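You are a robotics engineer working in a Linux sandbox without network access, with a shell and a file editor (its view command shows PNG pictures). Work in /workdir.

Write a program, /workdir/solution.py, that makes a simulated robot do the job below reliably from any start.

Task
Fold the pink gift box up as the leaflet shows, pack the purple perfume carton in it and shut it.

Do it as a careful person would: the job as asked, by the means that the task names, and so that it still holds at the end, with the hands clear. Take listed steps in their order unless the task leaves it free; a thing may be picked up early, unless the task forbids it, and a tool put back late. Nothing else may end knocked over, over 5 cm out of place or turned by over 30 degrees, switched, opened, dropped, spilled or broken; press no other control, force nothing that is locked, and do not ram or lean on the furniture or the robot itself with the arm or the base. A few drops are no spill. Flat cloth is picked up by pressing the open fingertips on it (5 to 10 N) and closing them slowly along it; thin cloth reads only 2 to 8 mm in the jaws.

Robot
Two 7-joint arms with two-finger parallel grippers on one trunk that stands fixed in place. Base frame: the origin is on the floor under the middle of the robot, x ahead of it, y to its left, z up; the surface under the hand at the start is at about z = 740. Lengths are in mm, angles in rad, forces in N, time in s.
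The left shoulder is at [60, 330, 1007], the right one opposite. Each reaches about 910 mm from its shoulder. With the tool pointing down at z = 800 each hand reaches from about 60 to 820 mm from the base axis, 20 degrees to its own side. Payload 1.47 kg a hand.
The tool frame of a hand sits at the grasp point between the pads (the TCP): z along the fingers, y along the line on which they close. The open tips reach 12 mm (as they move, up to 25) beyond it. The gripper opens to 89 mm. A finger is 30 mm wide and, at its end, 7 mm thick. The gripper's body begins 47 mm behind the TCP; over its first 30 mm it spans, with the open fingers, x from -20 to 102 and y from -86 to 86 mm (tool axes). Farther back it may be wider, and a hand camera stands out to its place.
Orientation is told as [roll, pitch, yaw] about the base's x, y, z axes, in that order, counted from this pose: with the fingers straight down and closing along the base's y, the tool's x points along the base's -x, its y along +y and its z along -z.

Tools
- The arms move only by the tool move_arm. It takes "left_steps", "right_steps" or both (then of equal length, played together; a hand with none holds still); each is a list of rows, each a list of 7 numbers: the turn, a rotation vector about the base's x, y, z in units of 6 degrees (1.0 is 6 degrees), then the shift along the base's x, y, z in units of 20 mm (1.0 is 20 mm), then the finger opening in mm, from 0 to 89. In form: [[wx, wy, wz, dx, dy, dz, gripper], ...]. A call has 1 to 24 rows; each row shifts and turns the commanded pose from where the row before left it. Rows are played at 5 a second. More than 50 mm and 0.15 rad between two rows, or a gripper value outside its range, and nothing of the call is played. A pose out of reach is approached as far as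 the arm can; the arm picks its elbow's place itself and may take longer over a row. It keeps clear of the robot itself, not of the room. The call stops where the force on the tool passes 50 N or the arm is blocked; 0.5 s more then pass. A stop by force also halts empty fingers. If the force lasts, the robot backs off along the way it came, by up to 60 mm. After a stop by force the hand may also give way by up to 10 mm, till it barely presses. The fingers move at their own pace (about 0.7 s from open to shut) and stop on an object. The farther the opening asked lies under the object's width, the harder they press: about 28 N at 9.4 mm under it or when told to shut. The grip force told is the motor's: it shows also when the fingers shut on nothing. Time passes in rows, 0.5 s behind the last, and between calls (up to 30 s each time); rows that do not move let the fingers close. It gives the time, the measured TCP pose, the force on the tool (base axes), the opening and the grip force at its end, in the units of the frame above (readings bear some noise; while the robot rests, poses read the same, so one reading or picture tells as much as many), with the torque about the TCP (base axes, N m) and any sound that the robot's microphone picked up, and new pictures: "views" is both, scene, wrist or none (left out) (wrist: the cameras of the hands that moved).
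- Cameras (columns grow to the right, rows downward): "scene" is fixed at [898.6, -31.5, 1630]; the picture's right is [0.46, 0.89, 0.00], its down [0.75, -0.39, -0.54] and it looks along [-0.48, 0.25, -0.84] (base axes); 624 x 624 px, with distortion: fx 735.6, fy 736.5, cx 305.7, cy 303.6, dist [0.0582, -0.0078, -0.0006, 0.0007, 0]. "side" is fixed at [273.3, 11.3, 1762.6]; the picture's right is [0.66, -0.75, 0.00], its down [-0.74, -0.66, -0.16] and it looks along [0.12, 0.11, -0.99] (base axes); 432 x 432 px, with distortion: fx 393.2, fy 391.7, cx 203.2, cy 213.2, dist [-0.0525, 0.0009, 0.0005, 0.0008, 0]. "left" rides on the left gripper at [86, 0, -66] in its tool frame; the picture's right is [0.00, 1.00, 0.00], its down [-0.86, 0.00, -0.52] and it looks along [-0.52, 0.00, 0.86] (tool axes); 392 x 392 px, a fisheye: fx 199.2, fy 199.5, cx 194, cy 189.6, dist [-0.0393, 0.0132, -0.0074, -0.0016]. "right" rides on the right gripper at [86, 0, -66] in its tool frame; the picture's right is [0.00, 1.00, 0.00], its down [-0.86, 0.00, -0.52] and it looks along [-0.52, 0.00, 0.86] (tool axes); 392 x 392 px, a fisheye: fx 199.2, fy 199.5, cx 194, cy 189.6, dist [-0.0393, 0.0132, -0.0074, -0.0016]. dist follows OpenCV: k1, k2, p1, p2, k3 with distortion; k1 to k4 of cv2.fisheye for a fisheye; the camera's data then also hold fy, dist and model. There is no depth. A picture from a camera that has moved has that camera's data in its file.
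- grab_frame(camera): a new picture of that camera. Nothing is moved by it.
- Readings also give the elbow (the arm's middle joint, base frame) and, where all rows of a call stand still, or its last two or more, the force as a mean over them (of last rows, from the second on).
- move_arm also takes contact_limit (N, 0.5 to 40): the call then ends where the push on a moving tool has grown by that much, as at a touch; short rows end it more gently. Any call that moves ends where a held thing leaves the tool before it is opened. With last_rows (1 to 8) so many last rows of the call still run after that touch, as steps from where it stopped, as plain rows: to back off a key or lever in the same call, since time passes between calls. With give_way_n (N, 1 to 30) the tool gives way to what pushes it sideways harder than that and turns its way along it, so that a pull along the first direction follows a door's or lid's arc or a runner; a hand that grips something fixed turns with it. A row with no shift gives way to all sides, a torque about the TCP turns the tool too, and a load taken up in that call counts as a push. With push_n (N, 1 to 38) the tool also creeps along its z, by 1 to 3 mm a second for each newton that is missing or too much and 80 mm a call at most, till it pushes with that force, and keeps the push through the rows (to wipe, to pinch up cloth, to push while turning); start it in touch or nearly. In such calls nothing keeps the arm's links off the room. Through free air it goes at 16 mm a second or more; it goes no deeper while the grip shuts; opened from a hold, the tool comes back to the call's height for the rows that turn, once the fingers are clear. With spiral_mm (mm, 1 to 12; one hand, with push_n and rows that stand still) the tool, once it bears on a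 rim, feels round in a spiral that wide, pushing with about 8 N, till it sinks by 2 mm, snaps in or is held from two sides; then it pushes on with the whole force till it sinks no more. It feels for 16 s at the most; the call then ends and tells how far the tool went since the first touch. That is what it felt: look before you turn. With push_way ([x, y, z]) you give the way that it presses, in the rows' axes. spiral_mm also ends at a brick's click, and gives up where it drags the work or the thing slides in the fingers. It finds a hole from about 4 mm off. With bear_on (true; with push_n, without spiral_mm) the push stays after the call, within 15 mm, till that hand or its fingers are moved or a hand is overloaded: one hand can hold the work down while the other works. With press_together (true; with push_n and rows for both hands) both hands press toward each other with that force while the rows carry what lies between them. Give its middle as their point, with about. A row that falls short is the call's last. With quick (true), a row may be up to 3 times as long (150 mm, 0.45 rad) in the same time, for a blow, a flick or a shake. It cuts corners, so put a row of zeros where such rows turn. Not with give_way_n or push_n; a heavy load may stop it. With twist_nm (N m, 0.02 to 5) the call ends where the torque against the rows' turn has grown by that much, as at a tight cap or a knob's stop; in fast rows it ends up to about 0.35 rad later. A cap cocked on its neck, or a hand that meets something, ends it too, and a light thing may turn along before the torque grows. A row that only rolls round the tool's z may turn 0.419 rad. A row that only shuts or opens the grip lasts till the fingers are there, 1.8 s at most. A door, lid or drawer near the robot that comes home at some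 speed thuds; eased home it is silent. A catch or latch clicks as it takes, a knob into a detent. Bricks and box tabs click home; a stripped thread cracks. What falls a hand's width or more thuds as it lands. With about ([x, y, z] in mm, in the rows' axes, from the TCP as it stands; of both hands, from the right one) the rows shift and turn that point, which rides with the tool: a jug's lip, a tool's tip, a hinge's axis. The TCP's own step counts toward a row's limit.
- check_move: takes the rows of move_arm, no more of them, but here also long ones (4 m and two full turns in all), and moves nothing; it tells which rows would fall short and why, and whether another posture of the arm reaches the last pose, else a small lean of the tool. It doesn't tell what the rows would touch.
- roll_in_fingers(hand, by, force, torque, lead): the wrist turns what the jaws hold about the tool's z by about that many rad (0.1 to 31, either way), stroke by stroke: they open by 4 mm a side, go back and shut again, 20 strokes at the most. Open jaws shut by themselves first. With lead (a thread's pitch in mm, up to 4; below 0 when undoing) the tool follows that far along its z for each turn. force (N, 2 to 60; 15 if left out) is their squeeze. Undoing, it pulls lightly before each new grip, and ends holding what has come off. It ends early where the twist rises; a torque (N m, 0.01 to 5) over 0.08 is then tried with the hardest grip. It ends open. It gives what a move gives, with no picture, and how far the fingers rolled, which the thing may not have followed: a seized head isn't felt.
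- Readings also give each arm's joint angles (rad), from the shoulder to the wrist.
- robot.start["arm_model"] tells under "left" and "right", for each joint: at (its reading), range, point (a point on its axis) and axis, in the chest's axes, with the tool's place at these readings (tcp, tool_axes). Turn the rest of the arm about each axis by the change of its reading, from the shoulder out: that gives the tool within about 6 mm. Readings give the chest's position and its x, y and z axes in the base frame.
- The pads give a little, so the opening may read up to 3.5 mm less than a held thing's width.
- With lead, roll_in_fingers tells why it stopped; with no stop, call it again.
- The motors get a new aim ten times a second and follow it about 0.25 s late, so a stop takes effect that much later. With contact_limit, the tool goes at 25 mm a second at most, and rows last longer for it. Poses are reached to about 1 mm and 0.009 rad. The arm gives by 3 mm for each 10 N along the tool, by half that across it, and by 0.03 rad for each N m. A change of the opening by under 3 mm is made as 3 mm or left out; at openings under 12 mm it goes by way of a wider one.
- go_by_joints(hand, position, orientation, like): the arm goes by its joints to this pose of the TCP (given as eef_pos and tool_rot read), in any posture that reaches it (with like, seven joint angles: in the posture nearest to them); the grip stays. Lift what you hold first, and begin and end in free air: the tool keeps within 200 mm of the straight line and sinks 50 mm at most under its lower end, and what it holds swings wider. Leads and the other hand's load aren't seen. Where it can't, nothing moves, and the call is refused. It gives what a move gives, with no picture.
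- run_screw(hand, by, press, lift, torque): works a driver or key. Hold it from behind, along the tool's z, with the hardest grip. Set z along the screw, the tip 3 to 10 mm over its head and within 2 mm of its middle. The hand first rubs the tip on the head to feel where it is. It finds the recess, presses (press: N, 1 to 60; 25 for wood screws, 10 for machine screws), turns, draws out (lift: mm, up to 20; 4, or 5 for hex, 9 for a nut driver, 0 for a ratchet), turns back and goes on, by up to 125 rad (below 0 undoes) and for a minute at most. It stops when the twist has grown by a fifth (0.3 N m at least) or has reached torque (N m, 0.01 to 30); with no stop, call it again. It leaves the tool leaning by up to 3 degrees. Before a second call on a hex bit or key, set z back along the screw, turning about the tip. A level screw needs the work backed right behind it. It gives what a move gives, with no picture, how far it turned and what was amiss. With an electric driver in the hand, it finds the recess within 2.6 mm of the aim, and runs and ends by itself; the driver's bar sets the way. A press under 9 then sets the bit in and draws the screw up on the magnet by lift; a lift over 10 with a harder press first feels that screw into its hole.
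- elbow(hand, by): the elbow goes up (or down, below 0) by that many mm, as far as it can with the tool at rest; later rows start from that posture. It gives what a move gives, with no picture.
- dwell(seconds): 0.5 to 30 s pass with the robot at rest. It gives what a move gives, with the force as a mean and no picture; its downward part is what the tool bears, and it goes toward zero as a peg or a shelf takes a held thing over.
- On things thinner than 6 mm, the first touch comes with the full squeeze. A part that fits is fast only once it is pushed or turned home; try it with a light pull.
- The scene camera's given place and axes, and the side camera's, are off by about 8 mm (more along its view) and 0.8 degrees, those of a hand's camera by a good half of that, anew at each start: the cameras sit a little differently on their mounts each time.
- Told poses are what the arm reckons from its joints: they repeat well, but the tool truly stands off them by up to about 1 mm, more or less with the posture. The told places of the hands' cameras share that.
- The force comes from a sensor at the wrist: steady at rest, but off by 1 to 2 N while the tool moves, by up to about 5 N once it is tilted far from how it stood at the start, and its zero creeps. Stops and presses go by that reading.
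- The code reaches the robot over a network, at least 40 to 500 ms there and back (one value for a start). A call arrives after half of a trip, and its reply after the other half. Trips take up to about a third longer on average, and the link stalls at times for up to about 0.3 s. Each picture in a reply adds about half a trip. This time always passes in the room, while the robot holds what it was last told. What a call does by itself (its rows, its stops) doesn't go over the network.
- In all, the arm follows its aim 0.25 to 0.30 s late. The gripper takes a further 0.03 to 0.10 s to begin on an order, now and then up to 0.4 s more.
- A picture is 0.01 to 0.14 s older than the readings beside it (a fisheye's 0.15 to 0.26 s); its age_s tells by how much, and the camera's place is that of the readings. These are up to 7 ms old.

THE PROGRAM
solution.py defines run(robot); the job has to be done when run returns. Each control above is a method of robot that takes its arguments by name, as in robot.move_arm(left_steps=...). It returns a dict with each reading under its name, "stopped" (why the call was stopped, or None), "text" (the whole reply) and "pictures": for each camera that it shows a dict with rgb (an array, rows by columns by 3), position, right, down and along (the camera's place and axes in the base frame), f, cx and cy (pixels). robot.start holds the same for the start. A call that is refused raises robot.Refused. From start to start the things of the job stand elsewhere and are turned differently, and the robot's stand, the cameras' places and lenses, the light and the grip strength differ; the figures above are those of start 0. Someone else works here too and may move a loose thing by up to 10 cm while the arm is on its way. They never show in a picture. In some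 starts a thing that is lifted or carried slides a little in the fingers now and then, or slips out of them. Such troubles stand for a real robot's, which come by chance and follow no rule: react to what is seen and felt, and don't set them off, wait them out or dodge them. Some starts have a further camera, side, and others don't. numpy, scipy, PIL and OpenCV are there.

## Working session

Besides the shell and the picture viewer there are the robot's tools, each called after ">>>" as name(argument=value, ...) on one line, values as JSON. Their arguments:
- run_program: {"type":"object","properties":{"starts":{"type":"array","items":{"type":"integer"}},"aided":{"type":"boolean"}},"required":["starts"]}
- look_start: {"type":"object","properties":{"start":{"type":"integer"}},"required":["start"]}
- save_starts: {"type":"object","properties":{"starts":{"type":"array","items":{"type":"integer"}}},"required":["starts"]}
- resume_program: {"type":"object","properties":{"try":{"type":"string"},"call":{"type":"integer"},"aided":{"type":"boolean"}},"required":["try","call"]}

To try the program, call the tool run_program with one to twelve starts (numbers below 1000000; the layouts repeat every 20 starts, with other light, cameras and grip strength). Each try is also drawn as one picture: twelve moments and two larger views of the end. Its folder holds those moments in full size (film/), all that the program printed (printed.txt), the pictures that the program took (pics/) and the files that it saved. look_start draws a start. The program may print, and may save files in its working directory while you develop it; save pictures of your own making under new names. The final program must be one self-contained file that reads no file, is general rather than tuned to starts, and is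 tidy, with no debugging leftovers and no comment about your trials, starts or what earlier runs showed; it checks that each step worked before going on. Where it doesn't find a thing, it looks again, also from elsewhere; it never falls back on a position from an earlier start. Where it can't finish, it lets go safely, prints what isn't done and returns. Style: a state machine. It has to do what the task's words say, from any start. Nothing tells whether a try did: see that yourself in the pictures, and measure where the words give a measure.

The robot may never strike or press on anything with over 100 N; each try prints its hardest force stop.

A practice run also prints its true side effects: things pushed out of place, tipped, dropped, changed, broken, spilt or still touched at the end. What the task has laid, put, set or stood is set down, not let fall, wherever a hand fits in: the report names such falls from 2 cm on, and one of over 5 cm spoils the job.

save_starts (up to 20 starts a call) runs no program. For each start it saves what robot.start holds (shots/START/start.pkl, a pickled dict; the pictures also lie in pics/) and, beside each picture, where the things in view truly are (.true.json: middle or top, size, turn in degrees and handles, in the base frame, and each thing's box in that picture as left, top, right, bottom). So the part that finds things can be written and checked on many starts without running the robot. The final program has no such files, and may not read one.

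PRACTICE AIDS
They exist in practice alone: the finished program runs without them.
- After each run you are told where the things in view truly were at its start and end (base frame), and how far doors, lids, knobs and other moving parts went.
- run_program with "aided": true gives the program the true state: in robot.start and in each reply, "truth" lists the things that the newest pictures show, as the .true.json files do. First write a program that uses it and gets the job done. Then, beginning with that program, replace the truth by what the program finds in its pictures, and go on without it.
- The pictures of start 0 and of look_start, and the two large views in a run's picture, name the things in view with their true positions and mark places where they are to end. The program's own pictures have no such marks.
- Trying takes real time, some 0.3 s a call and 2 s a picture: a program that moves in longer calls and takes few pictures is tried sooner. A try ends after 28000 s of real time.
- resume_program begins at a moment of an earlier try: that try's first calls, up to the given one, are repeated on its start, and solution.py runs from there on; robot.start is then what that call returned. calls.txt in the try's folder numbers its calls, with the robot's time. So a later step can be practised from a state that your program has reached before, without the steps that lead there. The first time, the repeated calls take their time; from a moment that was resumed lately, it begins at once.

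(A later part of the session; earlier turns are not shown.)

```bash
cd /workdir; cat dev/s_head.py
```

```text
"""Folds the pink gift box as its leaflet shows, packs the purple perfume carton in it and shuts it.

Lengths are in mm, angles in degrees and forces in N. Most places are given in the box's frame: its origin
lies on the table under the middle of the base, x runs along the box to its right, y toward the lid, z up.
"""
import re
from collections import Counter, namedtuple

import cv2
import numpy as np
from scipy.spatial.transform import Rotation

TABLE = 740.0
HANDS = ("left", "right")
SIDE = {"left": -1, "right": 1}
OTHER = {"left": "right", "right": "left"}
X, Y, Z = np.eye(3)
TOOL_AT_ZERO = np.diag([-1.0, 1.0, -1.0])

CARD = 3.0                      # thickness of the card
HINGE = CARD / 2                # height of the creases in the flat blank
HALF_LENGTH, HALF_WIDTH = 93.2, 54.0
WALL, LID = 53.1, 104.6         # from crease to crease
CARTON = (120.0, 52.0, 36.0)
GRIP, GRIP_HEIGHT = 48.0, 18.0  # opening that holds the carton gently, and the fingertips' height on it

Pose = namedtuple("Pose", "position axes opening")


class Setback(Exception):
    """A step did not work; the hands are freed, and the robot looks at what is left to do."""


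# ---------------------------------------------------------------------------------------------- geometry

def vec(*values):
    return np.array(values, float)


def unit(v):
    return np.asarray(v, float) / np.linalg.norm(v)


def sin(degrees):
    return np.sin(np.radians(degrees))


def cos(degrees):
    return np.cos(np.radians(degrees))


def turn(axis, degrees):
    return cv2.Rodrigues(unit(axis) * np.radians(degrees))[0]


def rotvec(a, b):
    """The rotation vector that takes the axes a to the axes b."""
    return Rotation.from_matrix(b @ a.T).as_rotvec()


def nearest(angle, to, period=360):
    """The angle, changed by whole periods so that it lies nearest to another."""
    return to + (angle - to + period / 2) % period - period / 2


def steps(start, end, count):
    """Even steps from start (left out) to end."""
    return np.linspace(start, end, count + 1)[1:]


def tool_axes(along, camera):
    """Axes of a tool whose fingers point along one direction, with its camera toward another."""
    z = unit(along)
    x = unit(np.asarray(camera, float) - z * np.dot(camera, z))
    return np.column_stack([x, np.cross(z, x), z])


def lean(x=0.0, y=0.0):
    """Where the fingers point when the wrist leans toward +x and +y by these angles."""
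    return unit([-np.tan(np.radians(x)), -np.tan(np.radians(y)), -1.0])


def finger_reach(opening):
    """How far the fingertips stand beyond the TCP; the fingers swing on links 55 mm long."""
    return np.sqrt(55.0 ** 2 - (opening / 2 - 9.0) ** 2) - 29.9


# A finger's back: its distance from the pad, at so far from the tip along the tool.
FINGER_BACK = ((4.5, 0.0), (10.5, -7.0), (41.0, -65.0))
SHUT_TIP = np.array([(x, s * y, z) for x in (-15, 15) for s in (-1, 1) for y, z in FINGER_BACK[:2]])


class Place:
    """A frame on the table top."""

    def __init__(self, x, y, yaw, lift=0.0):
        self.x, self.y, self.yaw = x, y, yaw
        self.origin = vec(x, y, TABLE + lift)
        self.axes = turn(Z, yaw)

    def world(self, points):
        return self.origin + np.asarray(points, float) @ self.axes.T

    def local(self, points):
        return (np.asarray(points, float) - self.origin) @ self.axes

    def near(self, other, mm, degrees):
        return (np.hypot(self.x - other.x, self.y - other.y) <= mm
                and abs(nearest(self.yaw - other.yaw, 0)) <= degrees)

    def pose(self, tip, along, camera, opening=0.0, offset=(0, 0, 0), floor=1.5):
        """The pose with the middle of the fingertips (or the tool point offset from it) at tip.

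        It is raised where a finger would come nearer to the table than floor.
        """
        axes = self.axes @ tool_axes(along, camera)
        middle = self.world(tip) - axes @ vec(*offset)
        corners = np.array([(x, s * (opening / 2 + y), z) for x in (-15, 15) for s in (-1, 1) for y, z in FINGER_BACK])
        lowest = middle[2] + (corners @ axes[2]).min() - TABLE
        middle = middle + Z * max(0.0, floor - lowest)
        return Pose(middle - axes[:, 2] * finger_reach(opening), axes, float(round(opening)))

    def touch(self, point, normal, along, camera, gap=0.0):
        """The pose in which the shut fingers stand gap off the plane through point, on its normal's side."""
        depth = (SHUT_TIP @ tool_axes(along, camera).T @ normal).min()
        return self.pose(vec(*point) + normal * (gap - depth), along, camera)


# ---------------------------------------------------------------------------------------------- motion

class Arm:
    """Kinematics of one arm: tells what it can reach, and which way round its wrist has to turn."""

    def __init__(self, model, chest):
        self.zero = vec(*model["at"])
        self.low, self.high = np.array(model["range"], float).T
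        self.points = np.array(model["point"]) + chest
        self.shafts = np.array([unit(axis) for axis in model["axis"]])
        self.tcp = vec(*model["tcp"]) + chest
        u, _, vt = np.linalg.svd(np.array(model["tool_axes"]).T)
        self.tool = u @ vt
        self.shoulder = self.points[0]

    def forward(self, joints):
        """The tool's position and axes, and each joint's point and axis."""
        rotation, shift, points, shafts = np.eye(3), np.zeros(3), [], []
        turns = Rotation.from_rotvec(self.shafts * (joints - self.zero)[:, None]).as_matrix()
        for point, shaft, step in zip(self.points, self.shafts, turns):
            points.append(rotation @ point + shift)
            shafts.append(rotation @ shaft)
            shift = shift + rotation @ (point - step @ point)
            rotation = rotation @ step
        return rotation @ self.tcp + shift, rotation @ self.tool, np.array(points), np.array(shafts)

    def solve(self, position, axes, joints, rounds=60, pull=0.3):
        """Joint angles for a pose, found from the given ones with the elbow drawn up, and the error left."""
        for i in range(rounds):
            at, now, points, shafts = self.forward(joints)
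            error = np.r_[(position - at) / 300, rotvec(now, axes)]
            jacobian = np.vstack([np.cross(shafts, at - points).T / 300, shafts.T])
            change = jacobian.T @ np.linalg.solve(jacobian @ jacobian.T + 1e-3 * np.eye(6), error)
            if i < rounds - 8:
                wish = np.r_[np.cross(shafts[:3], points[3] - points[:3])[:, 2] / 150, 0, 0, 0, 0]
                wish += 3 * (np.clip(joints, self.low + 0.4, self.high - 0.4) - joints)
                wish -= vec(0, 0, 0.15, 0, 0.05, 0, 0) * joints
                change += (np.eye(7) - np.linalg.pinv(jacobian) @ jacobian) @ wish * pull
            joints = np.clip(joints + change * 0.4 / max(0.4, np.abs(change).max()), self.low + 0.03, self.high - 0.03)
        return joints, np.linalg.norm(error)

    def posture(self, position, axes):
        """The best joint angles for a pose, and the error left."""
        toward = position - self.shoulder
        swing = np.arctan2(toward[1], toward[0]) * self.shafts[0][2]
        found = [self.solve(position, axes, vec(swing, 0, 0, 1.4, 0, 1.4, roll)) for roll in (-2, 0, 2)]
        return min(found, key=lambda f: f[1] * 1000 - self.forward(f[0])[2][3][2] / 100 + abs(f[0][6]) * 0.1)

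    def reaches(self, pose, spare=15.0):
        outward = unit((pose.position - self.shoulder) * vec(1, 1, 0))
        return all(self.posture(pose.position + outward * s * spare, pose.axes)[1] < 0.01 for s in (1, -1))


class Rig:
    """Both arms: keeps their readings and their commanded poses, and turns ways into rows."""

    def __init__(self, robot):
        self.robot = robot
        start = robot.start
        self.arms = {hand: Arm(start["arm_model"][hand], vec(*start["chest position"])) for hand in HANDS}
        self.clicks = 0
        self.read(start)
        self.aim = {hand: Pose(self.position[hand], self.axes[hand], float(np.clip(round(self.width[hand]), 0, 89)))
                    for hand in HANDS}

    def read(self, reply):
        def each(name):
            return {hand: np.array(reply[f"{hand}_{name}"], float) for hand in HANDS}

        self.position, self.force, self.joints = each("eef_pos"), each("ft_force"), each("joint angles")
        self.elbow = each("elbow")
        self.width = {hand: float(width) for hand, width in each("grip_width").items()}
        self.axes = {hand: Rotation.from_euler("xyz", angles).as_matrix() @ TOOL_AT_ZERO
                     for hand, angles in each("tool_rot").items()}
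        self.clicks += sum(line.count("click") for line in reply["text"].splitlines() if line.startswith("heard"))

    def tip(self, hand):
        return self.position[hand] + self.axes[hand][:, 2] * finger_reach(self.width[hand])

    def shifted(self, hand, shift=(0, 0, 0), opening=None):
        aim = self.aim[hand]
        return Pose(aim.position + vec(*shift), aim.axes, aim.opening if opening is None else float(opening))

    def take_stand(self, hand):
        """From here on, count the commanded pose as being where the hand is."""
        self.aim[hand] = Pose(self.position[hand], self.axes[hand], self.aim[hand].opening)

    def divide(self, hand, way, mm, rad):
        """The way from the commanded pose, in steps of at most so many mm and rad."""
        poses, last = [], self.aim[hand]
        for pose in way:
            shift, spin = pose.position - last.position, rotvec(last.axes, pose.axes)
            count = max(1, int(np.ceil(max(np.linalg.norm(shift) / mm, np.linalg.norm(spin) / rad))))
            poses += [Pose(last.position + shift * t, cv2.Rodrigues(spin * t)[0] @ last.axes, pose.opening)
                      for t in steps(0, 1, count)]
            last = pose
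        return poses

    def send(self, hand, poses, **options):
        """One call of move_arm; returns why it was stopped."""
        rows, last = [], self.aim[hand]
        for pose in poses:
            spin, shift = rotvec(last.axes, pose.axes) / np.radians(6), (pose.position - last.position) / 20
            rows.append([float(value) for value in (*spin, *shift, pose.opening)])
            last = pose
        try:
            reply = self.robot.move_arm(**{f"{hand}_steps": rows}, **options)
        except self.robot.Refused as refusal:
            raise Setback(f"a move of the {hand} arm was refused: {refusal}")
        self.aim[hand] = last
        self.read(reply)
        if reply["stopped"]:
            self.take_stand(hand)
        return reply["stopped"]

    def move(self, hand, way, mm=45.0, rad=0.14, settle=0, loaded=False, carrying=False, **options):
        """Plays a pose or a list of poses; returns whether contact_limit ended it.

        A loaded hand stands off its commanded pose, so its error is left as it is. Card that leaves a loose
        grip stops a call too; that only matters while something is carried.
        """
        poses = self.divide(hand, [way] if isinstance(way, Pose) else way, mm, rad)
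        poses += poses[-1:] * settle
        while poses:
            stop = self.send(hand, poses[:24], **options)
            if not stop:
                poses = poses[24:]
            elif "held thing left" in stop and not carrying:
                row = re.search(r"row (\d+)", stop)
                rest = poses[int(row.group(1)) if row else 1:] or poses[-1:]
                poses = self.divide(hand, rest, max(mm, 20.0), rad)
            elif "contact_limit" in options and "as was asked" in stop:
                return True
            else:
                raise Setback(f"the {hand} arm was {stop}")
        if "push_n" in options:
            self.take_stand(hand)
        elif not loaded:
            self.arrive(hand)
        return False

    def arrive(self, hand):
        """Waits for a hand that lags behind its commanded pose."""
        for _ in range(5):
            was = self.position[hand]
            if np.linalg.norm(was - self.aim[hand].position) < 2.5:
                break
            self.send(hand, [self.aim[hand]])
            if np.linalg.norm(self.position[hand] - was) < 0.5:
                break
        self.take_stand(hand)

    def glide(self, hand, pose, goal):
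        """A straight way through free air, on which the wrist turns so as to end at the joint angles goal."""
        arm, start, joints = self.arms[hand], self.aim[hand], self.joints[hand]
        direct, error = joints, 0.0
        for step in self.divide(hand, [pose], 100.0, 0.3):
            direct, left = arm.solve(step.position, step.axes, direct, rounds=12, pull=0.1)
            error = max(error, left)
        way = [pose]
        if error > 0.01 or np.abs(direct - goal).max() > 0.6:
            parts = steps(0, 1, 1 + int(np.abs(goal - joints).max() / 0.27))[:-1]
            way = [Pose(start.position + (pose.position - start.position) * t,
                        arm.forward(joints + (goal - joints) * t)[1], pose.opening) for t in parts] + way
        self.move(hand, way, mm=80.0, rad=0.3, quick=True)
        if np.linalg.norm(self.position[hand] - pose.position) > 3:
            self.move(hand, pose)

    def roll(self, hand, axes, joints):
        """Turns the tool where it stands. Done by the joints, this keeps the elbow from swinging out."""
        pose = self.aim[hand]._replace(axes=axes)
        goal = self.arms[hand].solve(pose.position, axes, joints)[0]
        angles = Rotation.from_matrix(axes @ TOOL_AT_ZERO).as_euler("xyz")
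        try:
            reply = self.robot.go_by_joints(hand=hand, position=pose.position.tolist(), orientation=angles.tolist(),
                                            like=goal.tolist())
        except self.robot.Refused:
            return self.glide(hand, pose, goal)
        self.read(reply)
        self.take_stand(hand)
        if reply["stopped"]:
            raise Setback(f"the {hand} arm was {reply['stopped']}")

    def travel(self, hand, pose, roll_last=False):
        """Goes through free air; a long roll of the wrist is made on its own, before or after the way."""
        arm, start = self.arms[hand], self.aim[hand]
        if (np.linalg.norm(pose.position - start.position) < 8 and pose.opening == start.opening
                and np.linalg.norm(rotvec(start.axes, pose.axes)) < 0.05):
            return
        goal = arm.posture(pose.position, pose.axes)[0]
        roll = np.eye(7)[6] * (goal[6] - self.joints[hand][6])
        if abs(roll[6]) < 0.7:
            roll[6] = 0
        spin = turn(arm.tool.T @ arm.shafts[6], np.degrees(roll[6]))
        if roll_last:
            self.glide(hand, pose._replace(axes=pose.axes @ spin.T), goal - roll)
            if np.abs(goal - self.joints[hand]).max() > 0.3:
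                self.roll(hand, pose.axes, goal)
        else:
            if roll.any():
                self.roll(hand, start.axes @ spin, self.joints[hand] + roll)
            self.glide(hand, pose, goal)

    def push(self, hand, force, way, rows=8, drift=(0, 0, 0), **options):
        """Builds up a push along a way, while the hand drifts so far."""
        poses = [self.shifted(hand, vec(*drift) * t) for t in steps(0, 1, rows)]
        self.move(hand, poses, push_n=force, push_way=[float(v) for v in unit(way)], **options)

    def press_down(self, hand, force, slant=0.33, **options):
        """Pushes down. The arm gives away from its shoulder, which a slant toward it makes up for."""
        inward = unit((self.arms[hand].shoulder - self.position[hand]) * vec(1, 1, 0))
        self.push(hand, force, slant * inward - Z, **options)
```

```bash
cd /workdir; cat dev/s_eyes.py; cat dev/s_dev.py
```

```text
# ---------------------------------------------------------------------------------------------- the box's shape

# A panel hangs on its parent by a crease that lies so far from the base's middle, in the direction outward.
# Its outline is that in the flat blank; span is the range in which its fold is looked for. The base's own
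# "fold" is how far the box tips over its back crease.
Panel = namedtuple("Panel", "parent outward distance span outline")


def blank_panels():
    def mirrored(*half):
        return [*half, *((-x, y) for x, y in reversed(half))]

    panels = {
        "base": Panel(None, -Y, -54, (0, 18), mirrored((94.7, -55.5), (94.7, 55.5))),
        "front": Panel("base", -Y, 54, (0, 120), mirrored((90, -107.3), (90, -54))),
        "back": Panel("base", Y, 54, (0, 120), mirrored((90, 54), (90, 107))),
        "lid": Panel("back", Y, 107, (-60, 92), mirrored((82, 107), (82, 211.6))),
        "tuck": Panel("lid", Y, 211.6, (-20, 110), mirrored((78.5, 211.6), (77.2, 241), (69.5, 253.7), (60, 258.6))),
    }
    ear = ((90, 57), (135, 57), (140.2, 62.7), (140.2, 89.2), (115, 103.8), (90, 105))
    wing = ((82, 110.5), (98, 115.5), (111.5, 128.5), (120.5, 143), (126.5, 157), (126.3, 189.5), (82, 206.3))
    for hand, s in SIDE.items():
        for name, parent, span, outline in (
                ("front ear", "front", (-60, 120), [(x, -y) for x, y in ear]),
                ("back ear", "back", (-60, 120), ear),
                ("wing", "lid", (-20, 120), wing),
                ("wall", "base", (0, 90), ((93.2, -55.5), (146.3, -55.5), (146.3, 55.5), (93.2, 55.5))),
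                ("top", f"{hand} wall", (0, 94), ((146.3, -52), (153.2, -52), (153.2, 52), (146.3, 52))),
                ("inner", f"{hand} top", (0, 88), ((153.2, -51.3), (204.6, -48.5), (204.6, 48.5), (153.2, 51.3)))):
            panels[f"{hand} {name}"] = Panel(parent, X * s, outline[0][0], span, [(s * x, y) for x, y in outline])
    return panels


PANELS = blank_panels()
FLAPS = list(PANELS)
OUTLINES = np.array([[(*corner, 0) for corner in (panel.outline + panel.outline[-1:] * 8)[:8]]
                     for panel in PANELS.values()], float)


def box_shape(box, folds):
    """The corners of all panels and the panels' normals, in the base frame."""
    frames = {None: (box.axes, box.world((0, 0, HINGE)))}
    for name in FLAPS:
        parent, outward, distance = PANELS[name][:3]
        axes, origin = frames[parent]
        fold = turn((outward[1], -outward[0], 0), folds[name])
        frames[name] = axes @ fold, origin + axes @ (outward - fold @ outward) * distance
    axes, origins = (np.array(part) for part in zip(*(frames[name] for name in FLAPS)))
    return OUTLINES @ axes.transpose(0, 2, 1) + origins[:, None], axes[:, :, 2]


def hanging_on(flaps):
    """Marks the panels that move with these flaps."""
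    moving = {}
    for name, panel in PANELS.items():
        moving[name] = name in flaps or moving.get(panel.parent, False)
    return np.array(list(moving.values()))


EVERY_PANEL = hanging_on({"base"})


def edge_samples(spacing=5.0):
    """Points along all outlines, each as its panel, the corners that it lies between, and how far between."""
    samples = []
    for panel, outline in enumerate(OUTLINES):
        for corner in range(8):
            count = int(np.linalg.norm(outline[(corner + 1) % 8] - outline[corner]) / spacing)
            samples += [(panel, corner, (corner + 1) % 8, (i + 0.5) / count) for i in range(count)]
    panel, first, second, part = np.array(samples).T
    return panel.astype(int), first.astype(int), second.astype(int), part[:, None]


EDGE_PANEL, EDGE_FROM, EDGE_TO, EDGE_PART = edge_samples()


def edge_points(corners):
    return corners[EDGE_PANEL, EDGE_FROM] * (1 - EDGE_PART) + corners[EDGE_PANEL, EDGE_TO] * EDGE_PART


# ---------------------------------------------------------------------------------------------- seeing

def hand_blocks(opening):
    """Corners of blocks that enclose a hand, in its tool frame."""
    tip, half = finger_reach(opening), opening / 2
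    blocks = [[(x, s * y, z) for x in (-12, 12) for ys, z in sections for y in ys] for s in (-1, 1) for sections in (
        (((half - 1, half + 8), tip), ((half - 1, half + 14), tip - 36)),
        (((half - 1, half + 14), tip - 36), ((0, half + 45), tip - 62)),
        (((0, half + 45), tip - 62), ((0, half + 45), -60)))]
    for xs, y, zs in (((-38, 38), 54, (-50, -160)), ((-45, 45), 45, (-160, -330)), ((30, 106), 26, (-44, -130))):
        blocks.append([(x, s * y, z) for x in xs for s in (-1, 1) for z in zs])
    return np.array(blocks, float)


class View:
    """A picture of a hand camera, sorted into pink card, the carton's pale top and what the hands may hide."""

    def __init__(self, hand, picture, rig, mount):
        self.hand = hand
        self.told = vec(*picture["position"]), np.array([picture[axis] for axis in ("right", "down", "along")]).T
        self.focus, self.centre = vec(picture["f"], picture["fy"]), vec(picture["cx"], picture["cy"])
        self.angles = np.linspace(0, 1.4, 300)
        self.radii = self.angles * np.polyval([*picture["dist"][::-1], 1], self.angles ** 2)
        self.set_mount(mount)

        red, green, blue = picture["rgb"].astype(np.float32).transpose(2, 0, 1)
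        red = np.where((red > 251) & (green < 222), np.maximum(red, 1.42 * green), red)     # red burns out first
        red, green, blue = (cv2.GaussianBlur(channel, (0, 0), 0.6) + 2 for channel in (red, green, blue))
        light = (red + green + blue) / 3
        self.dye = 0.43 * red + 0.57 * blue - green              # none in wood or in grey, however they are lit
        self.pink = np.clip((self.dye / light - 0.035) / 0.08, 0, 1)
        self.known = (self.clear_of_hands(light.shape, rig) & (light > 0.13 * np.percentile(light, 85))).astype(np.float32)
        blueness = np.log(blue / red)
        wood = (self.known > 0) & (blueness < np.percentile(blueness[self.known > 0], 25))
        blueness, tint = (value - np.median(value[wood]) for value in (blueness, self.dye / light))
        self.lavender = (np.clip((blueness - 0.4) / 0.12, 0, 1) * np.clip((blueness + 3 * tint - 0.55) / 0.12, 0, 1)
                         * np.clip(light / np.median(light[wood]) * 2 - 1.5, 0, 1))

    def set_mount(self, mount):
        """Corrects the camera's told place by a shift along its own axes and a turn about them."""
        position, axes = self.told
        self.position, self.axes = position + axes @ mount[:3], axes @ cv2.Rodrigues(np.radians(mount[3:]))[0]

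    def project(self, points):
        local = (points - self.position) @ self.axes
        across = np.hypot(local[..., 0], local[..., 1]) + 1e-9
        radius = np.interp(np.arctan2(across, local[..., 2]), self.angles, self.radii)
        return local[..., :2] * (radius / across)[..., None] * self.focus + self.centre

    def rays(self, pixels):
        flat = (pixels - self.centre) / self.focus
        radius = np.linalg.norm(flat, axis=-1, keepdims=True) + 1e-9
        angle = np.interp(radius, self.radii, self.angles)
        return np.concatenate([flat / radius * np.sin(angle), np.cos(angle)], -1) @ self.axes.T

    def clear_of_hands(self, size, rig):
        rows, columns = np.indices(size)
        clear = (np.hypot(columns - self.centre[0], rows - self.centre[1]) < 0.96 * self.focus[0]).astype(np.uint8)
        clear[rows > self.centre[1] + 0.53 * self.focus[1]] = 0                             # the hand's own body
        for hand in HANDS:
            blocks = hand_blocks(max(rig.width[hand], 0.0))[:6 if hand == self.hand else 9]
            for block in blocks @ rig.axes[hand].T + rig.position[hand]:
                points = np.concatenate([(block[:, None] * t + block * (1 - t)).reshape(-1, 3) for t in (0.25, 0.5)])
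                points = points[(points - self.position) @ self.axes[:, 2] > 5]
                if len(points) > 2:
                    cv2.fillConvexPoly(clear, cv2.convexHull(self.project(points).round().astype(np.int32)), 0)
        return cv2.erode(clear, np.ones((5, 5), np.uint8)) > 0

    def read(self, image, pixels):
        flat = pixels.reshape(len(pixels), -1, 2).astype(np.float32)
        return cv2.remap(image.astype(np.float32), flat, None, cv2.INTER_LINEAR).reshape(pixels.shape[:-1])

    def faces(self, shape):
        """The corners of the panels' faces that are turned toward the camera."""
        corners, normals = shape
        toward = np.sign(((self.position - corners[:, 0]) * normals).sum(-1, keepdims=True))
        return corners + (normals * toward * CARD / 2)[:, None]

    def depths(self, rays, shape):
        """How far each ray goes to each panel; endlessly far where it misses."""
        spokes, normals = self.faces(shape) - self.position, shape[1]
        sides = np.cross(spokes, np.roll(spokes, -1, 1))
        sides *= np.sign((sides.sum(1) * spokes.mean(1)).sum(-1))[:, None, None]
        hit = (sides.astype(np.float32) @ rays.T.astype(np.float32)).min(1) >= -1e-3
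        return np.where(hit, (spokes[:, 0] * normals).sum(-1, keepdims=True) / (normals @ rays.T + 1e-9), np.inf)

    def outline(self, shape, panels):
        """The edge samples of these panels that bound the box's outline.

        Returns which they are, their points, the direction across the edge, and pixels from inside to outside.
        """
        faces = self.faces(shape)
        points = edge_points(faces)
        along = faces[EDGE_PANEL, EDGE_TO] - faces[EDGE_PANEL, EDGE_FROM]
        pixels = self.project(points)
        across = (self.project(points + along * 0.01) - pixels) @ vec((0, 1), (-1, 0))
        across /= np.linalg.norm(across, axis=-1, keepdims=True) + 1e-9
        inward = self.project(points + (faces.mean(1)[EDGE_PANEL] - points) * 0.01) - pixels
        across *= -np.sign((across * inward).sum(-1, keepdims=True))
        probes = pixels[:, None] + across[:, None] * vec(-3.5, -1, 1, 4)[:, None]
        covered = np.isfinite(self.depths(self.rays(probes.reshape(-1, 2)), shape).min(0)).reshape(-1, 4)
        samples = np.flatnonzero(panels[EDGE_PANEL] & (covered == (True, True, False, False)).all(1))
        ranges = np.linalg.norm(points - self.position, axis=-1)
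        close = np.linalg.norm(pixels[samples, None] - pixels, axis=-1) < 3
        samples = samples[~(close & (ranges < ranges[samples, None] - 20)).any(1)]     # a grey cut edge lies before it
        return samples, points[samples], across[samples], probes[samples]

    def find_edges(self, shape, panels, reach):
        """Looks for the end of the pink, within reach (pixels) of where these panels bound the box's outline.

        Returns how many edge samples should show, and for those that do: which they are, the direction across
        the edge, the edge's place in that direction, and how uncertain that is.
        """
        samples, points, across, probes = self.outline(shape, panels)
        if not len(samples):
            return 0, samples, across, np.zeros(0), np.zeros(0)
        due, pixels = self.read(self.known, probes).min(1) > 0.5, self.project(points)
        offsets = np.arange(-reach - 4, reach + 4.1, 0.5)
        lines = pixels[:, None] + across[:, None] * offsets[:, None]
        pink, dye, known = (np.lib.stride_tricks.sliding_window_view(self.read(image, lines), 17, 1)
                            for image in (self.pink, self.dye, self.known))
        step = (pink[..., 3:8].mean(-1) - pink[..., 9:14].mean(-1)) * (known[..., 2:15].min(-1) > 0.5)
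        best = (step - 0.15 * np.abs(offsets[8:-8]) / reach).argmax(1)
        step, dye = step[np.arange(len(best)), best], dye[np.arange(len(best)), best]
        inner, outer = dye[:, :4].mean(1, keepdims=True), dye[:, 13:].mean(1, keepdims=True)
        share = np.clip((dye[:, 3:14] - outer) / np.maximum(inner - outer, 1e-3), 0, 1)
        found = due & (step > 0.45) & ((inner - outer)[:, 0] > 3)
        place = (across * pixels).sum(-1) + offsets[8 + best] + (share.sum(1) - 5.5) / 2
        noise = np.hypot(0.4, 0.6 * self.focus[0] / np.linalg.norm(points - self.position, axis=-1))
        return due.sum(), samples[found], across[found], place[found], noise[found]


# Weighted points in a thing's frame, and the image of a view in which they are looked up.
Pattern = namedtuple("Pattern", "view image points weights")


def locate(patterns, guess, span, yaws, step):
    """Tries patterns at all places within span of a guess, and returns the best place and its score (up to 1)."""
    shifts = int(span / step)
    size = shifts + int(max(np.linalg.norm(pattern.points[:, :2], axis=1).max(initial=0) for pattern in patterns) / step) + 2
    grid = np.moveaxis(np.mgrid[-size:size + 1, -size:size + 1, :1][..., 0], 0, -1) * step + guess.origin
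    points, weights, layers = [], [], []
    for view, image, *pattern in patterns:
        heights = np.round(pattern[0][:, 2] / 6) * 6
        seen = {z: view.read(image * view.known, view.project(grid + Z * z)) for z in set(heights)}
        points, weights, layers = [*points, *pattern[0]], [*weights, *pattern[1]], layers + [seen[z] for z in heights]
    distance = np.hypot(*np.mgrid[-shifts:shifts + 1, -shifts:shifts + 1]) / shifts
    best, best_score = None, -np.inf
    for yaw in yaws:
        cells = np.round((points @ turn(Z, yaw).T)[:, :2] / step).astype(int) + size - shifts
        score = sum(np.float32(weight) * layer[i:i + 2 * shifts + 1, j:j + 2 * shifts + 1]
                    for (i, j), layer, weight in zip(cells, layers, weights))
        score = score / np.abs(weights).sum() - 0.02 * distance
        i, j = np.unravel_index(score.argmax(), score.shape)
        if score[i, j] > best_score:
            best = Place(guess.x + (i - shifts) * step, guess.y + (j - shifts) * step, nearest(yaw, -90))
            best_score = score[i, j]
    return best, best_score


PRIOR = 1.0
class Eyes:
    """Finds the box and the carton in the hand cameras' pictures."""

    def __init__(self, robot, rig):
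        self.robot, self.rig = robot, rig
        self.mounts = {hand: np.zeros(6) for hand in HANDS}

    def views(self, hands=HANDS):
        self.rig.read(self.robot.dwell(seconds=0.5))
        return [View(hand, self.robot.grab_frame(camera=hand)["pictures"][hand], self.rig, self.mounts[hand])
                for hand in hands]

    def place_roughly(self, views, guess, folds, panels, span, turns):
        """The place at which there is most pink just inside these panels' outline, and least just outside."""
        patterns = []
        for view in views:
            _, points, _, probes = (part[::2] for part in view.outline(box_shape(guess, folds), panels))
            ranges = np.linalg.norm(points - view.position, axis=-1)[:, None, None]
            beside = guess.local(view.position + view.rays(probes[:, ::3]) * ranges).reshape(-1, 3)
            patterns.append(Pattern(view, 2 * view.pink - 1, beside, np.tile((1, -1), len(points))))
        return locate(patterns, guess, span, guess.yaw + np.arange(-turns, turns + 1, 3.0), 4.0)[0]

    def fit_edges(self, views, box, folds, panels, leeway, mount_leeway=np.zeros(6)):
        """Fits the box's place, and the folds and camera mounts within their leeway, to the edges in the views.

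        Returns place, folds and mounts, and for each view how many edge samples should show and how many fit.
        """
        start = np.r_[box.x, box.y, box.yaw, [folds[name] for name in FLAPS], *self.mounts.values()]
        scale = np.r_[vec(1, 1, 0.4) * leeway.get("place", 10), [leeway.get(name, 0) for name in FLAPS], mount_leeway, mount_leeway]
        free = np.flatnonzero(scale)

        def unpack(state):
            return Place(*state[:3]), dict(zip(FLAPS, state[3:-12])), dict(zip(HANDS, state[-12:].reshape(2, 6)))

        def shape_of(state):
            place, angles, mounts = unpack(state)
            for view in views:
                view.set_mount(mounts[view.hand])
            return box_shape(place, angles)

        def errors(state):
            shape = shape_of(state)
            return [((view.project(edge_points(view.faces(shape))[samples]) * across).sum(-1) - place) / noise
                    for view, (_, samples, across, place, noise) in zip(views, edges)]

        state = start
        for reach, tolerance in ((10, 10), (8, 5), (5, 3), (4, 2), (3, 1.5), (3, 1.5)):
            shape = shape_of(state)
            edges = [view.find_edges(shape, panels, reach) for view in views]
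            error = np.concatenate(errors(state))
            slopes = np.array([(np.concatenate(errors(state + np.eye(len(state))[i] * scale[i] * 0.01)) - error) / 0.01
                               for i in free])
            offset, change = (state - start)[free] / scale[free], np.zeros(len(free))
            for _ in range(4):
                weights = 0.25 / (1 + ((error + change @ slopes) / tolerance) ** 2) ** 2    # neighbours err together
                change = -np.linalg.solve(slopes * weights @ slopes.T + np.eye(len(free)),
                                          slopes * weights @ error + offset)
            state = state.copy()
            state[free] += change * scale[free]
        counts = np.array([(edge[0], (np.abs(error) < 2.5).sum()) for edge, error in zip(edges, errors(state))])
        return *unpack(state), counts

    def scan_folds(self, views, box, folds, before):
        """Tries each flap that may have moved at all its angles, from how it should stand and from how it stood."""
        moving = hanging_on(before)
        corners, normals = box_shape(box, folds)
        samples = []
        for view in views:
            toward = box.world((0, 40, 60)) - view.position
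            rays = view.rays(np.indices(view.pink.shape)[::-1, ::2, ::2].transpose(1, 2, 0))
            keep = (rays @ toward > np.sqrt(max(toward @ toward - 240 ** 2, 0))) & (view.known[::2, ::2] > 0.5)
            if not moving.all():
                keep[keep] = np.isinf(view.depths(rays[keep], (corners[~moving], normals[~moving])).min(0))
            samples.append((view, rays[keep], view.pink[::2, ::2][keep]))

        def misfit(angles):
            """Pink outside the box and the want of it inside; an angle that is not the expected one counts too."""
            corners, normals = box_shape(box, angles)
            total = sum(min(abs(angles[name] - folds[name]), 30) for name in before) * PRIOR
            for view, rays, pink in samples:
                total += np.abs(pink - np.isfinite(view.depths(rays, (corners[moving], normals[moving])).min(0))).sum()
            return total

        def descend(angles):
            for coarse in (True, True, False):
                for name in (name for name in FLAPS if name in before):
                    low, high = PANELS[name].span
                    trials = np.linspace(low, high, 19) if coarse else np.clip(angles[name] + vec(-4, -2, 2, 4), low, high)
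                    angles = min([angles, *({**angles, name: angle} for angle in trials)], key=misfit)
            return angles

        self.misfit = misfit
        return min(descend(folds), descend({**folds, **before}), key=misfit)

    def find_blank(self, views, guess):
        """The flat blank's place, anywhere on the table, or None."""
        flat, panels = dict.fromkeys(FLAPS, 0.0), EVERY_PANEL
        box = self.place_roughly(views, guess, flat, panels, 320, 180)
        box, _, _, counts = self.fit_edges(views, box, flat, panels, {}, vec(4, 4, 4, 0.5, 0.5, 0.5))
        due, fitting = counts.sum(0)
        return box if fitting > max(0.7 * due, 120) else None

    def calibrate(self, views, box):
        """Learns the cameras' mounts from many views of the flat blank; returns its place, or None."""
        box, _, mounts, counts = self.fit_edges(views, box, dict.fromkeys(FLAPS, 0.0), EVERY_PANEL, {},
                                                vec(4, 4, 4, 0.5, 0.5, 0.5))
        self.counts = counts
        if any(fitting < 0.5 * due for due, fitting in counts):
            return None
        self.mounts = mounts
        return box

    def fit_box(self, views, box, folds, before, mm):
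        """The box's place and folds, or None.

        Flaps that may have moved are given with their earlier angles, and mm tells how well the place is known.
        """
        still = ~hanging_on(set(before) - {"base"})
        leeway = {name: 0.3 if name.endswith("top") else 2.0 for name in FLAPS}
        leeway.update(place=mm, base=2.0 * ("base" in before))
        rough = self.place_roughly(views, box, folds, still, 130, 42)
        if not rough.near(box, 8, 4):
            box, leeway["place"] = rough, 10.0
        box, folds, _, _ = self.fit_edges(views, box, folds, still, leeway)
        for moved in (before, {**folds, **before}):              # if the fit is poor, any flap may have moved
            scanned = self.scan_folds(views, box, folds, moved) if moved else folds
            place, angles, _, counts = self.fit_edges(views, box, scanned, EVERY_PANEL, leeway)
            due, fitting = counts.sum(0)
            self.counts, self.last = counts, (place, angles)
            if fitting > max(0.6 * due, 40):
                return place, angles
        return None

    def find_carton(self, views):
        """The carton's place, by its pale top, or None."""
        length, width, height = CARTON
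        grid = np.mgrid[-1:1:15j, -1:1:7j].reshape(2, -1).T
        top, rim = grid * vec(length - 5, width - 5) / 2, grid[np.abs(grid).max(1) == 1] * vec(length + 6, width + 6) / 2
        points = np.c_[np.vstack([top, rim]), np.full(len(top) + len(rim), height)]
        weights = np.r_[np.full(len(top), 0.5 / len(top)), np.full(len(rim), -0.5 / len(rim))]
        self.counts = []
        for view in views:
            patterns = [Pattern(view, 2 * view.lavender - 1, points, weights)]
            place, _ = locate(patterns, Place(480, -80, 0), 330, np.arange(-90, 90, 6.0), 4.0)
            place, score = locate(patterns, place, 8, place.yaw + np.arange(-6, 7, 1.0), 1.0)
            self.counts.append((round(float(score), 2), place))
        score, place = max(self.counts, key=lambda found: found[0])
        return place if score > 0.65 else None


# ============================================================================================== DEV HARNESS
import pickle, time, traceback, os
np.set_printoptions(precision=1, suppress=True, linewidth=200)
_log = open("log.txt", "w"); _trace = open("trace.txt", "w"); _rec = open("looks.pkl", "wb")
_t0 = time.time(); G = {"clock": 0, "calls": 0, "job": None, "state": "", "truth": {}}
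def print(*a):
    _log.write(f"{G['clock']:4.0f} " + " ".join(str(x) for x in a)[:230] + "\n"); _log.flush()
    _trace.write("# " + " ".join(str(x) for x in a)[:230] + "\n")
NAME = {"front wall": "front", "back wall": "back", "lid": "lid", "tuck flap": "tuck"}
for _h in HANDS:
    NAME.update({f"{_h} {a}": f"{_h} {b}" for a, b in (("front ear", "front ear"), ("back ear", "back ear"), ("lid wing", "wing"), ("outer wall", "wall"), ("wall top", "top"), ("inner wall", "inner"))})
SHORT = {n: (n[0].upper() + {"front ear": "fe", "back ear": "be", "wing": "w", "wall": "A", "top": "B", "inner": "C"}[n.split(" ", 1)[1]] if " " in n else n) for n in [*NAME.values(), "base"]}
def things(rep):
    t = rep.get("truth") or []
    t = t["things"] if isinstance(t, dict) and "things" in t else t
    if isinstance(t, dict): t = [x for v in t.values() for x in (v["things"] if isinstance(v, dict) else v)]
    return {x["name"].replace("pink gift box ", ""): x for x in t}
def true_box(T):
    b = T.get("pink gift box")
    if b is None: return None, {}
    folds = {NAME[n]: x["now"] for n, x in T.items() if n in NAME}
    return Place(*refine_truth(T)), {"base": float(b["tilt"]), **folds}
def refine_truth(T):
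    b = T["pink gift box"]; return b["centre"][0], b["centre"][1], b["yaw"]
def show(folds, old=None):
    return " ".join(f"{SHORT[n]}={v:.0f}" for n, v in folds.items() if (abs(v) > 1.5 if old is None else abs(v - old.get(n, 0)) > 2.5))
class Spy:
    """Stands between the program and the robot, and logs."""
    def __init__(s, robot):
        s._r = robot; s.Refused = robot.Refused; s.start = dict(robot.start)
        if "arm_model" not in s.start:
            f = pickle.load(open("/workdir/shots/0/start.pkl", "rb")); s.start["arm_model"] = f["arm_model"]
            if "left_eef_pos" not in s.start:
                s.start.update(robot.dwell(seconds=0.5))
    def __getattr__(s, name):
        f = getattr(s._r, name)
        def call(**kw):
            rep = f(**kw); G["calls"] += 1; G["clock"] = rep.get("clock", G["clock"])
            if name == "grab_frame": G["pics"].append((rep["pictures"][kw["camera"]], things(rep)))
            job = G["job"]
            if "left_eef_pos" in rep and job is not None and name != "dwell":
                h = "left" if "left_steps" in kw or kw.get("hand") == "left" else "right"; b = job.box or WORK
                def tip(h):
                    R = Rotation.from_euler("xyz", rep[h + "_tool_rot"]).as_matrix() @ TOOL_AT_ZERO
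                    return b.local(vec(*rep[h + "_eef_pos"]) + R[:, 2] * finger_reach(rep[h + "_grip_width"]))
                who = [fr.name for fr in traceback.extract_stack() if fr.name not in ("call", "<lambda>", "run", "move", "send", "states_spy")][-2:]
                _trace.write(f"c{G['calls']} {G['clock']:.1f} {'/'.join(who)} {h[0]} {tip(h)} F{vec(*rep[h + '_ft_force']) @ b.axes} w{rep[h + '_grip_width']:.1f} q{np.degrees(rep[h + '_joint angles']).round().astype(int)} | o {tip(OTHER[h])} F{vec(*rep[OTHER[h] + '_ft_force']) @ b.axes}" + (" STOP " + rep["stopped"][:90] if rep.get("stopped") else "") + "\n"); _trace.flush()
            for l in rep.get("text", "").splitlines():
                if l.startswith("heard"): print("  ", l[:80])
            if rep.get("stopped") and "as was asked" not in rep["stopped"]: print("   stop:", rep["stopped"][:110])
            return rep
        return call
def record(kind, views, **kw):
    pickle.dump(dict(kind=kind, state=G["state"], clock=G["clock"], call=G["calls"], views=[v.raw for v in views], **kw), _rec); _rec.flush()
def merged(views):
    T = {}
    for v in views: T.update(v.raw["truth"])
    return T
def spy_eyes(Real):
    class SpyEyes(Real):
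        old = {}
        def views(s, hands=HANDS):
            rig = s.rig; G["pics"] = []; out = Real.views(s, hands)
            for v, (pic, T) in zip(out, G["pics"]):
                v.raw = dict(camera=v.hand, pic=pic, truth=T, position=dict(rig.position), axes=dict(rig.axes), width=dict(rig.width), joints=dict(rig.joints))
            return out
        def err(s, T, b):
            tb = true_box(T)[0]
            return "" if tb is None or b is None else f" err{tb.local(b.origin)[:2]}{nearest(b.yaw - tb.yaw, 0):.1f}"
        def find_blank(s, views, guess):
            b = Real.find_blank(s, views, guess); record("blank", views)
            print("   blank", b and f"({b.x:.0f},{b.y:.0f},{b.yaw:.0f})", s.err(merged(views), b)); return b
        def calibrate(s, views, box):
            b = Real.calibrate(s, views, box); record("calibrate", views, box=(box.x, box.y, box.yaw))
            print("   calibrate", b and f"({b.x:.0f},{b.y:.0f},{b.yaw:.0f})", s.err(merged(views), b), " ".join(f"{f / max(d, 1):.2f}" for d, f in s.counts), *s.mounts.values()); return b
        def fit_box(s, views, box, folds, before, mm):
            t = time.time(); r = Real.fit_box(s, views, box, dict(folds), dict(before), mm); t = time.time() - t; T = merged(views); b, f = r or s.last
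            record("box", views, box=(box.x, box.y, box.yaw), folds=dict(folds), before=dict(before), unsure=set(before), mm=mm, truth=T, mounts=dict(s.mounts), result=r and ((b.x, b.y, b.yaw), f))
            tf = true_box(T)[1]; due, fit = s.counts.sum(0)
            bad = " ".join(f"{SHORT[n]}={f[n]:.0f}/{tf[n]:.0f}" for n in tf if abs(f[n] - tf[n]) > (4.5 if n in ("back", "lid", "base") else 12))
            print(f"   look{len(views)} c{G['calls']} {'' if r else 'NONE '}({b.x:.0f},{b.y:.0f},{b.yaw:.0f}) d{box.local(b.origin)[:2].round()} {fit}/{due}{s.err(T, b)}", show(f, s.old), ("BAD " + bad) if bad else "", f"{t:.0f}s" if t > 3 else ""); s.old = dict(f)
            return r
        def find_carton(s, views):
            p = Real.find_carton(s, views); T = merged(views); record("carton", views, truth=T); c = T.get("purple perfume carton")
            print("   carton", p and f"({p.x:.0f},{p.y:.0f},{p.yaw:.0f})", [x[0] for x in s.counts], c and (*c["centre"], c["yaw"], c["tilt"])); return p
    return SpyEyes
def run(robot):
    global Eyes
    Eyes = spy_eyes(Eyes)
    job = G["job"] = Job(Spy(robot))
    for name, f in list(job.states.items()):
        def states_spy(name=name, f=f):
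            if G["state"] != name: G["state"] = name; print(f"== {name} c{G['calls']} real {time.time() - _t0:.0f}")
            if name == STOP_AT: return "done"
            return f()
        job.states[name] = states_spy
    try:
        if RESUME: RESUME(job)
        else: job.run()
    except Exception:
        _log.write(traceback.format_exc()); _log.flush()
    _rec.close()
STOP_AT, RESUME = None, None
```

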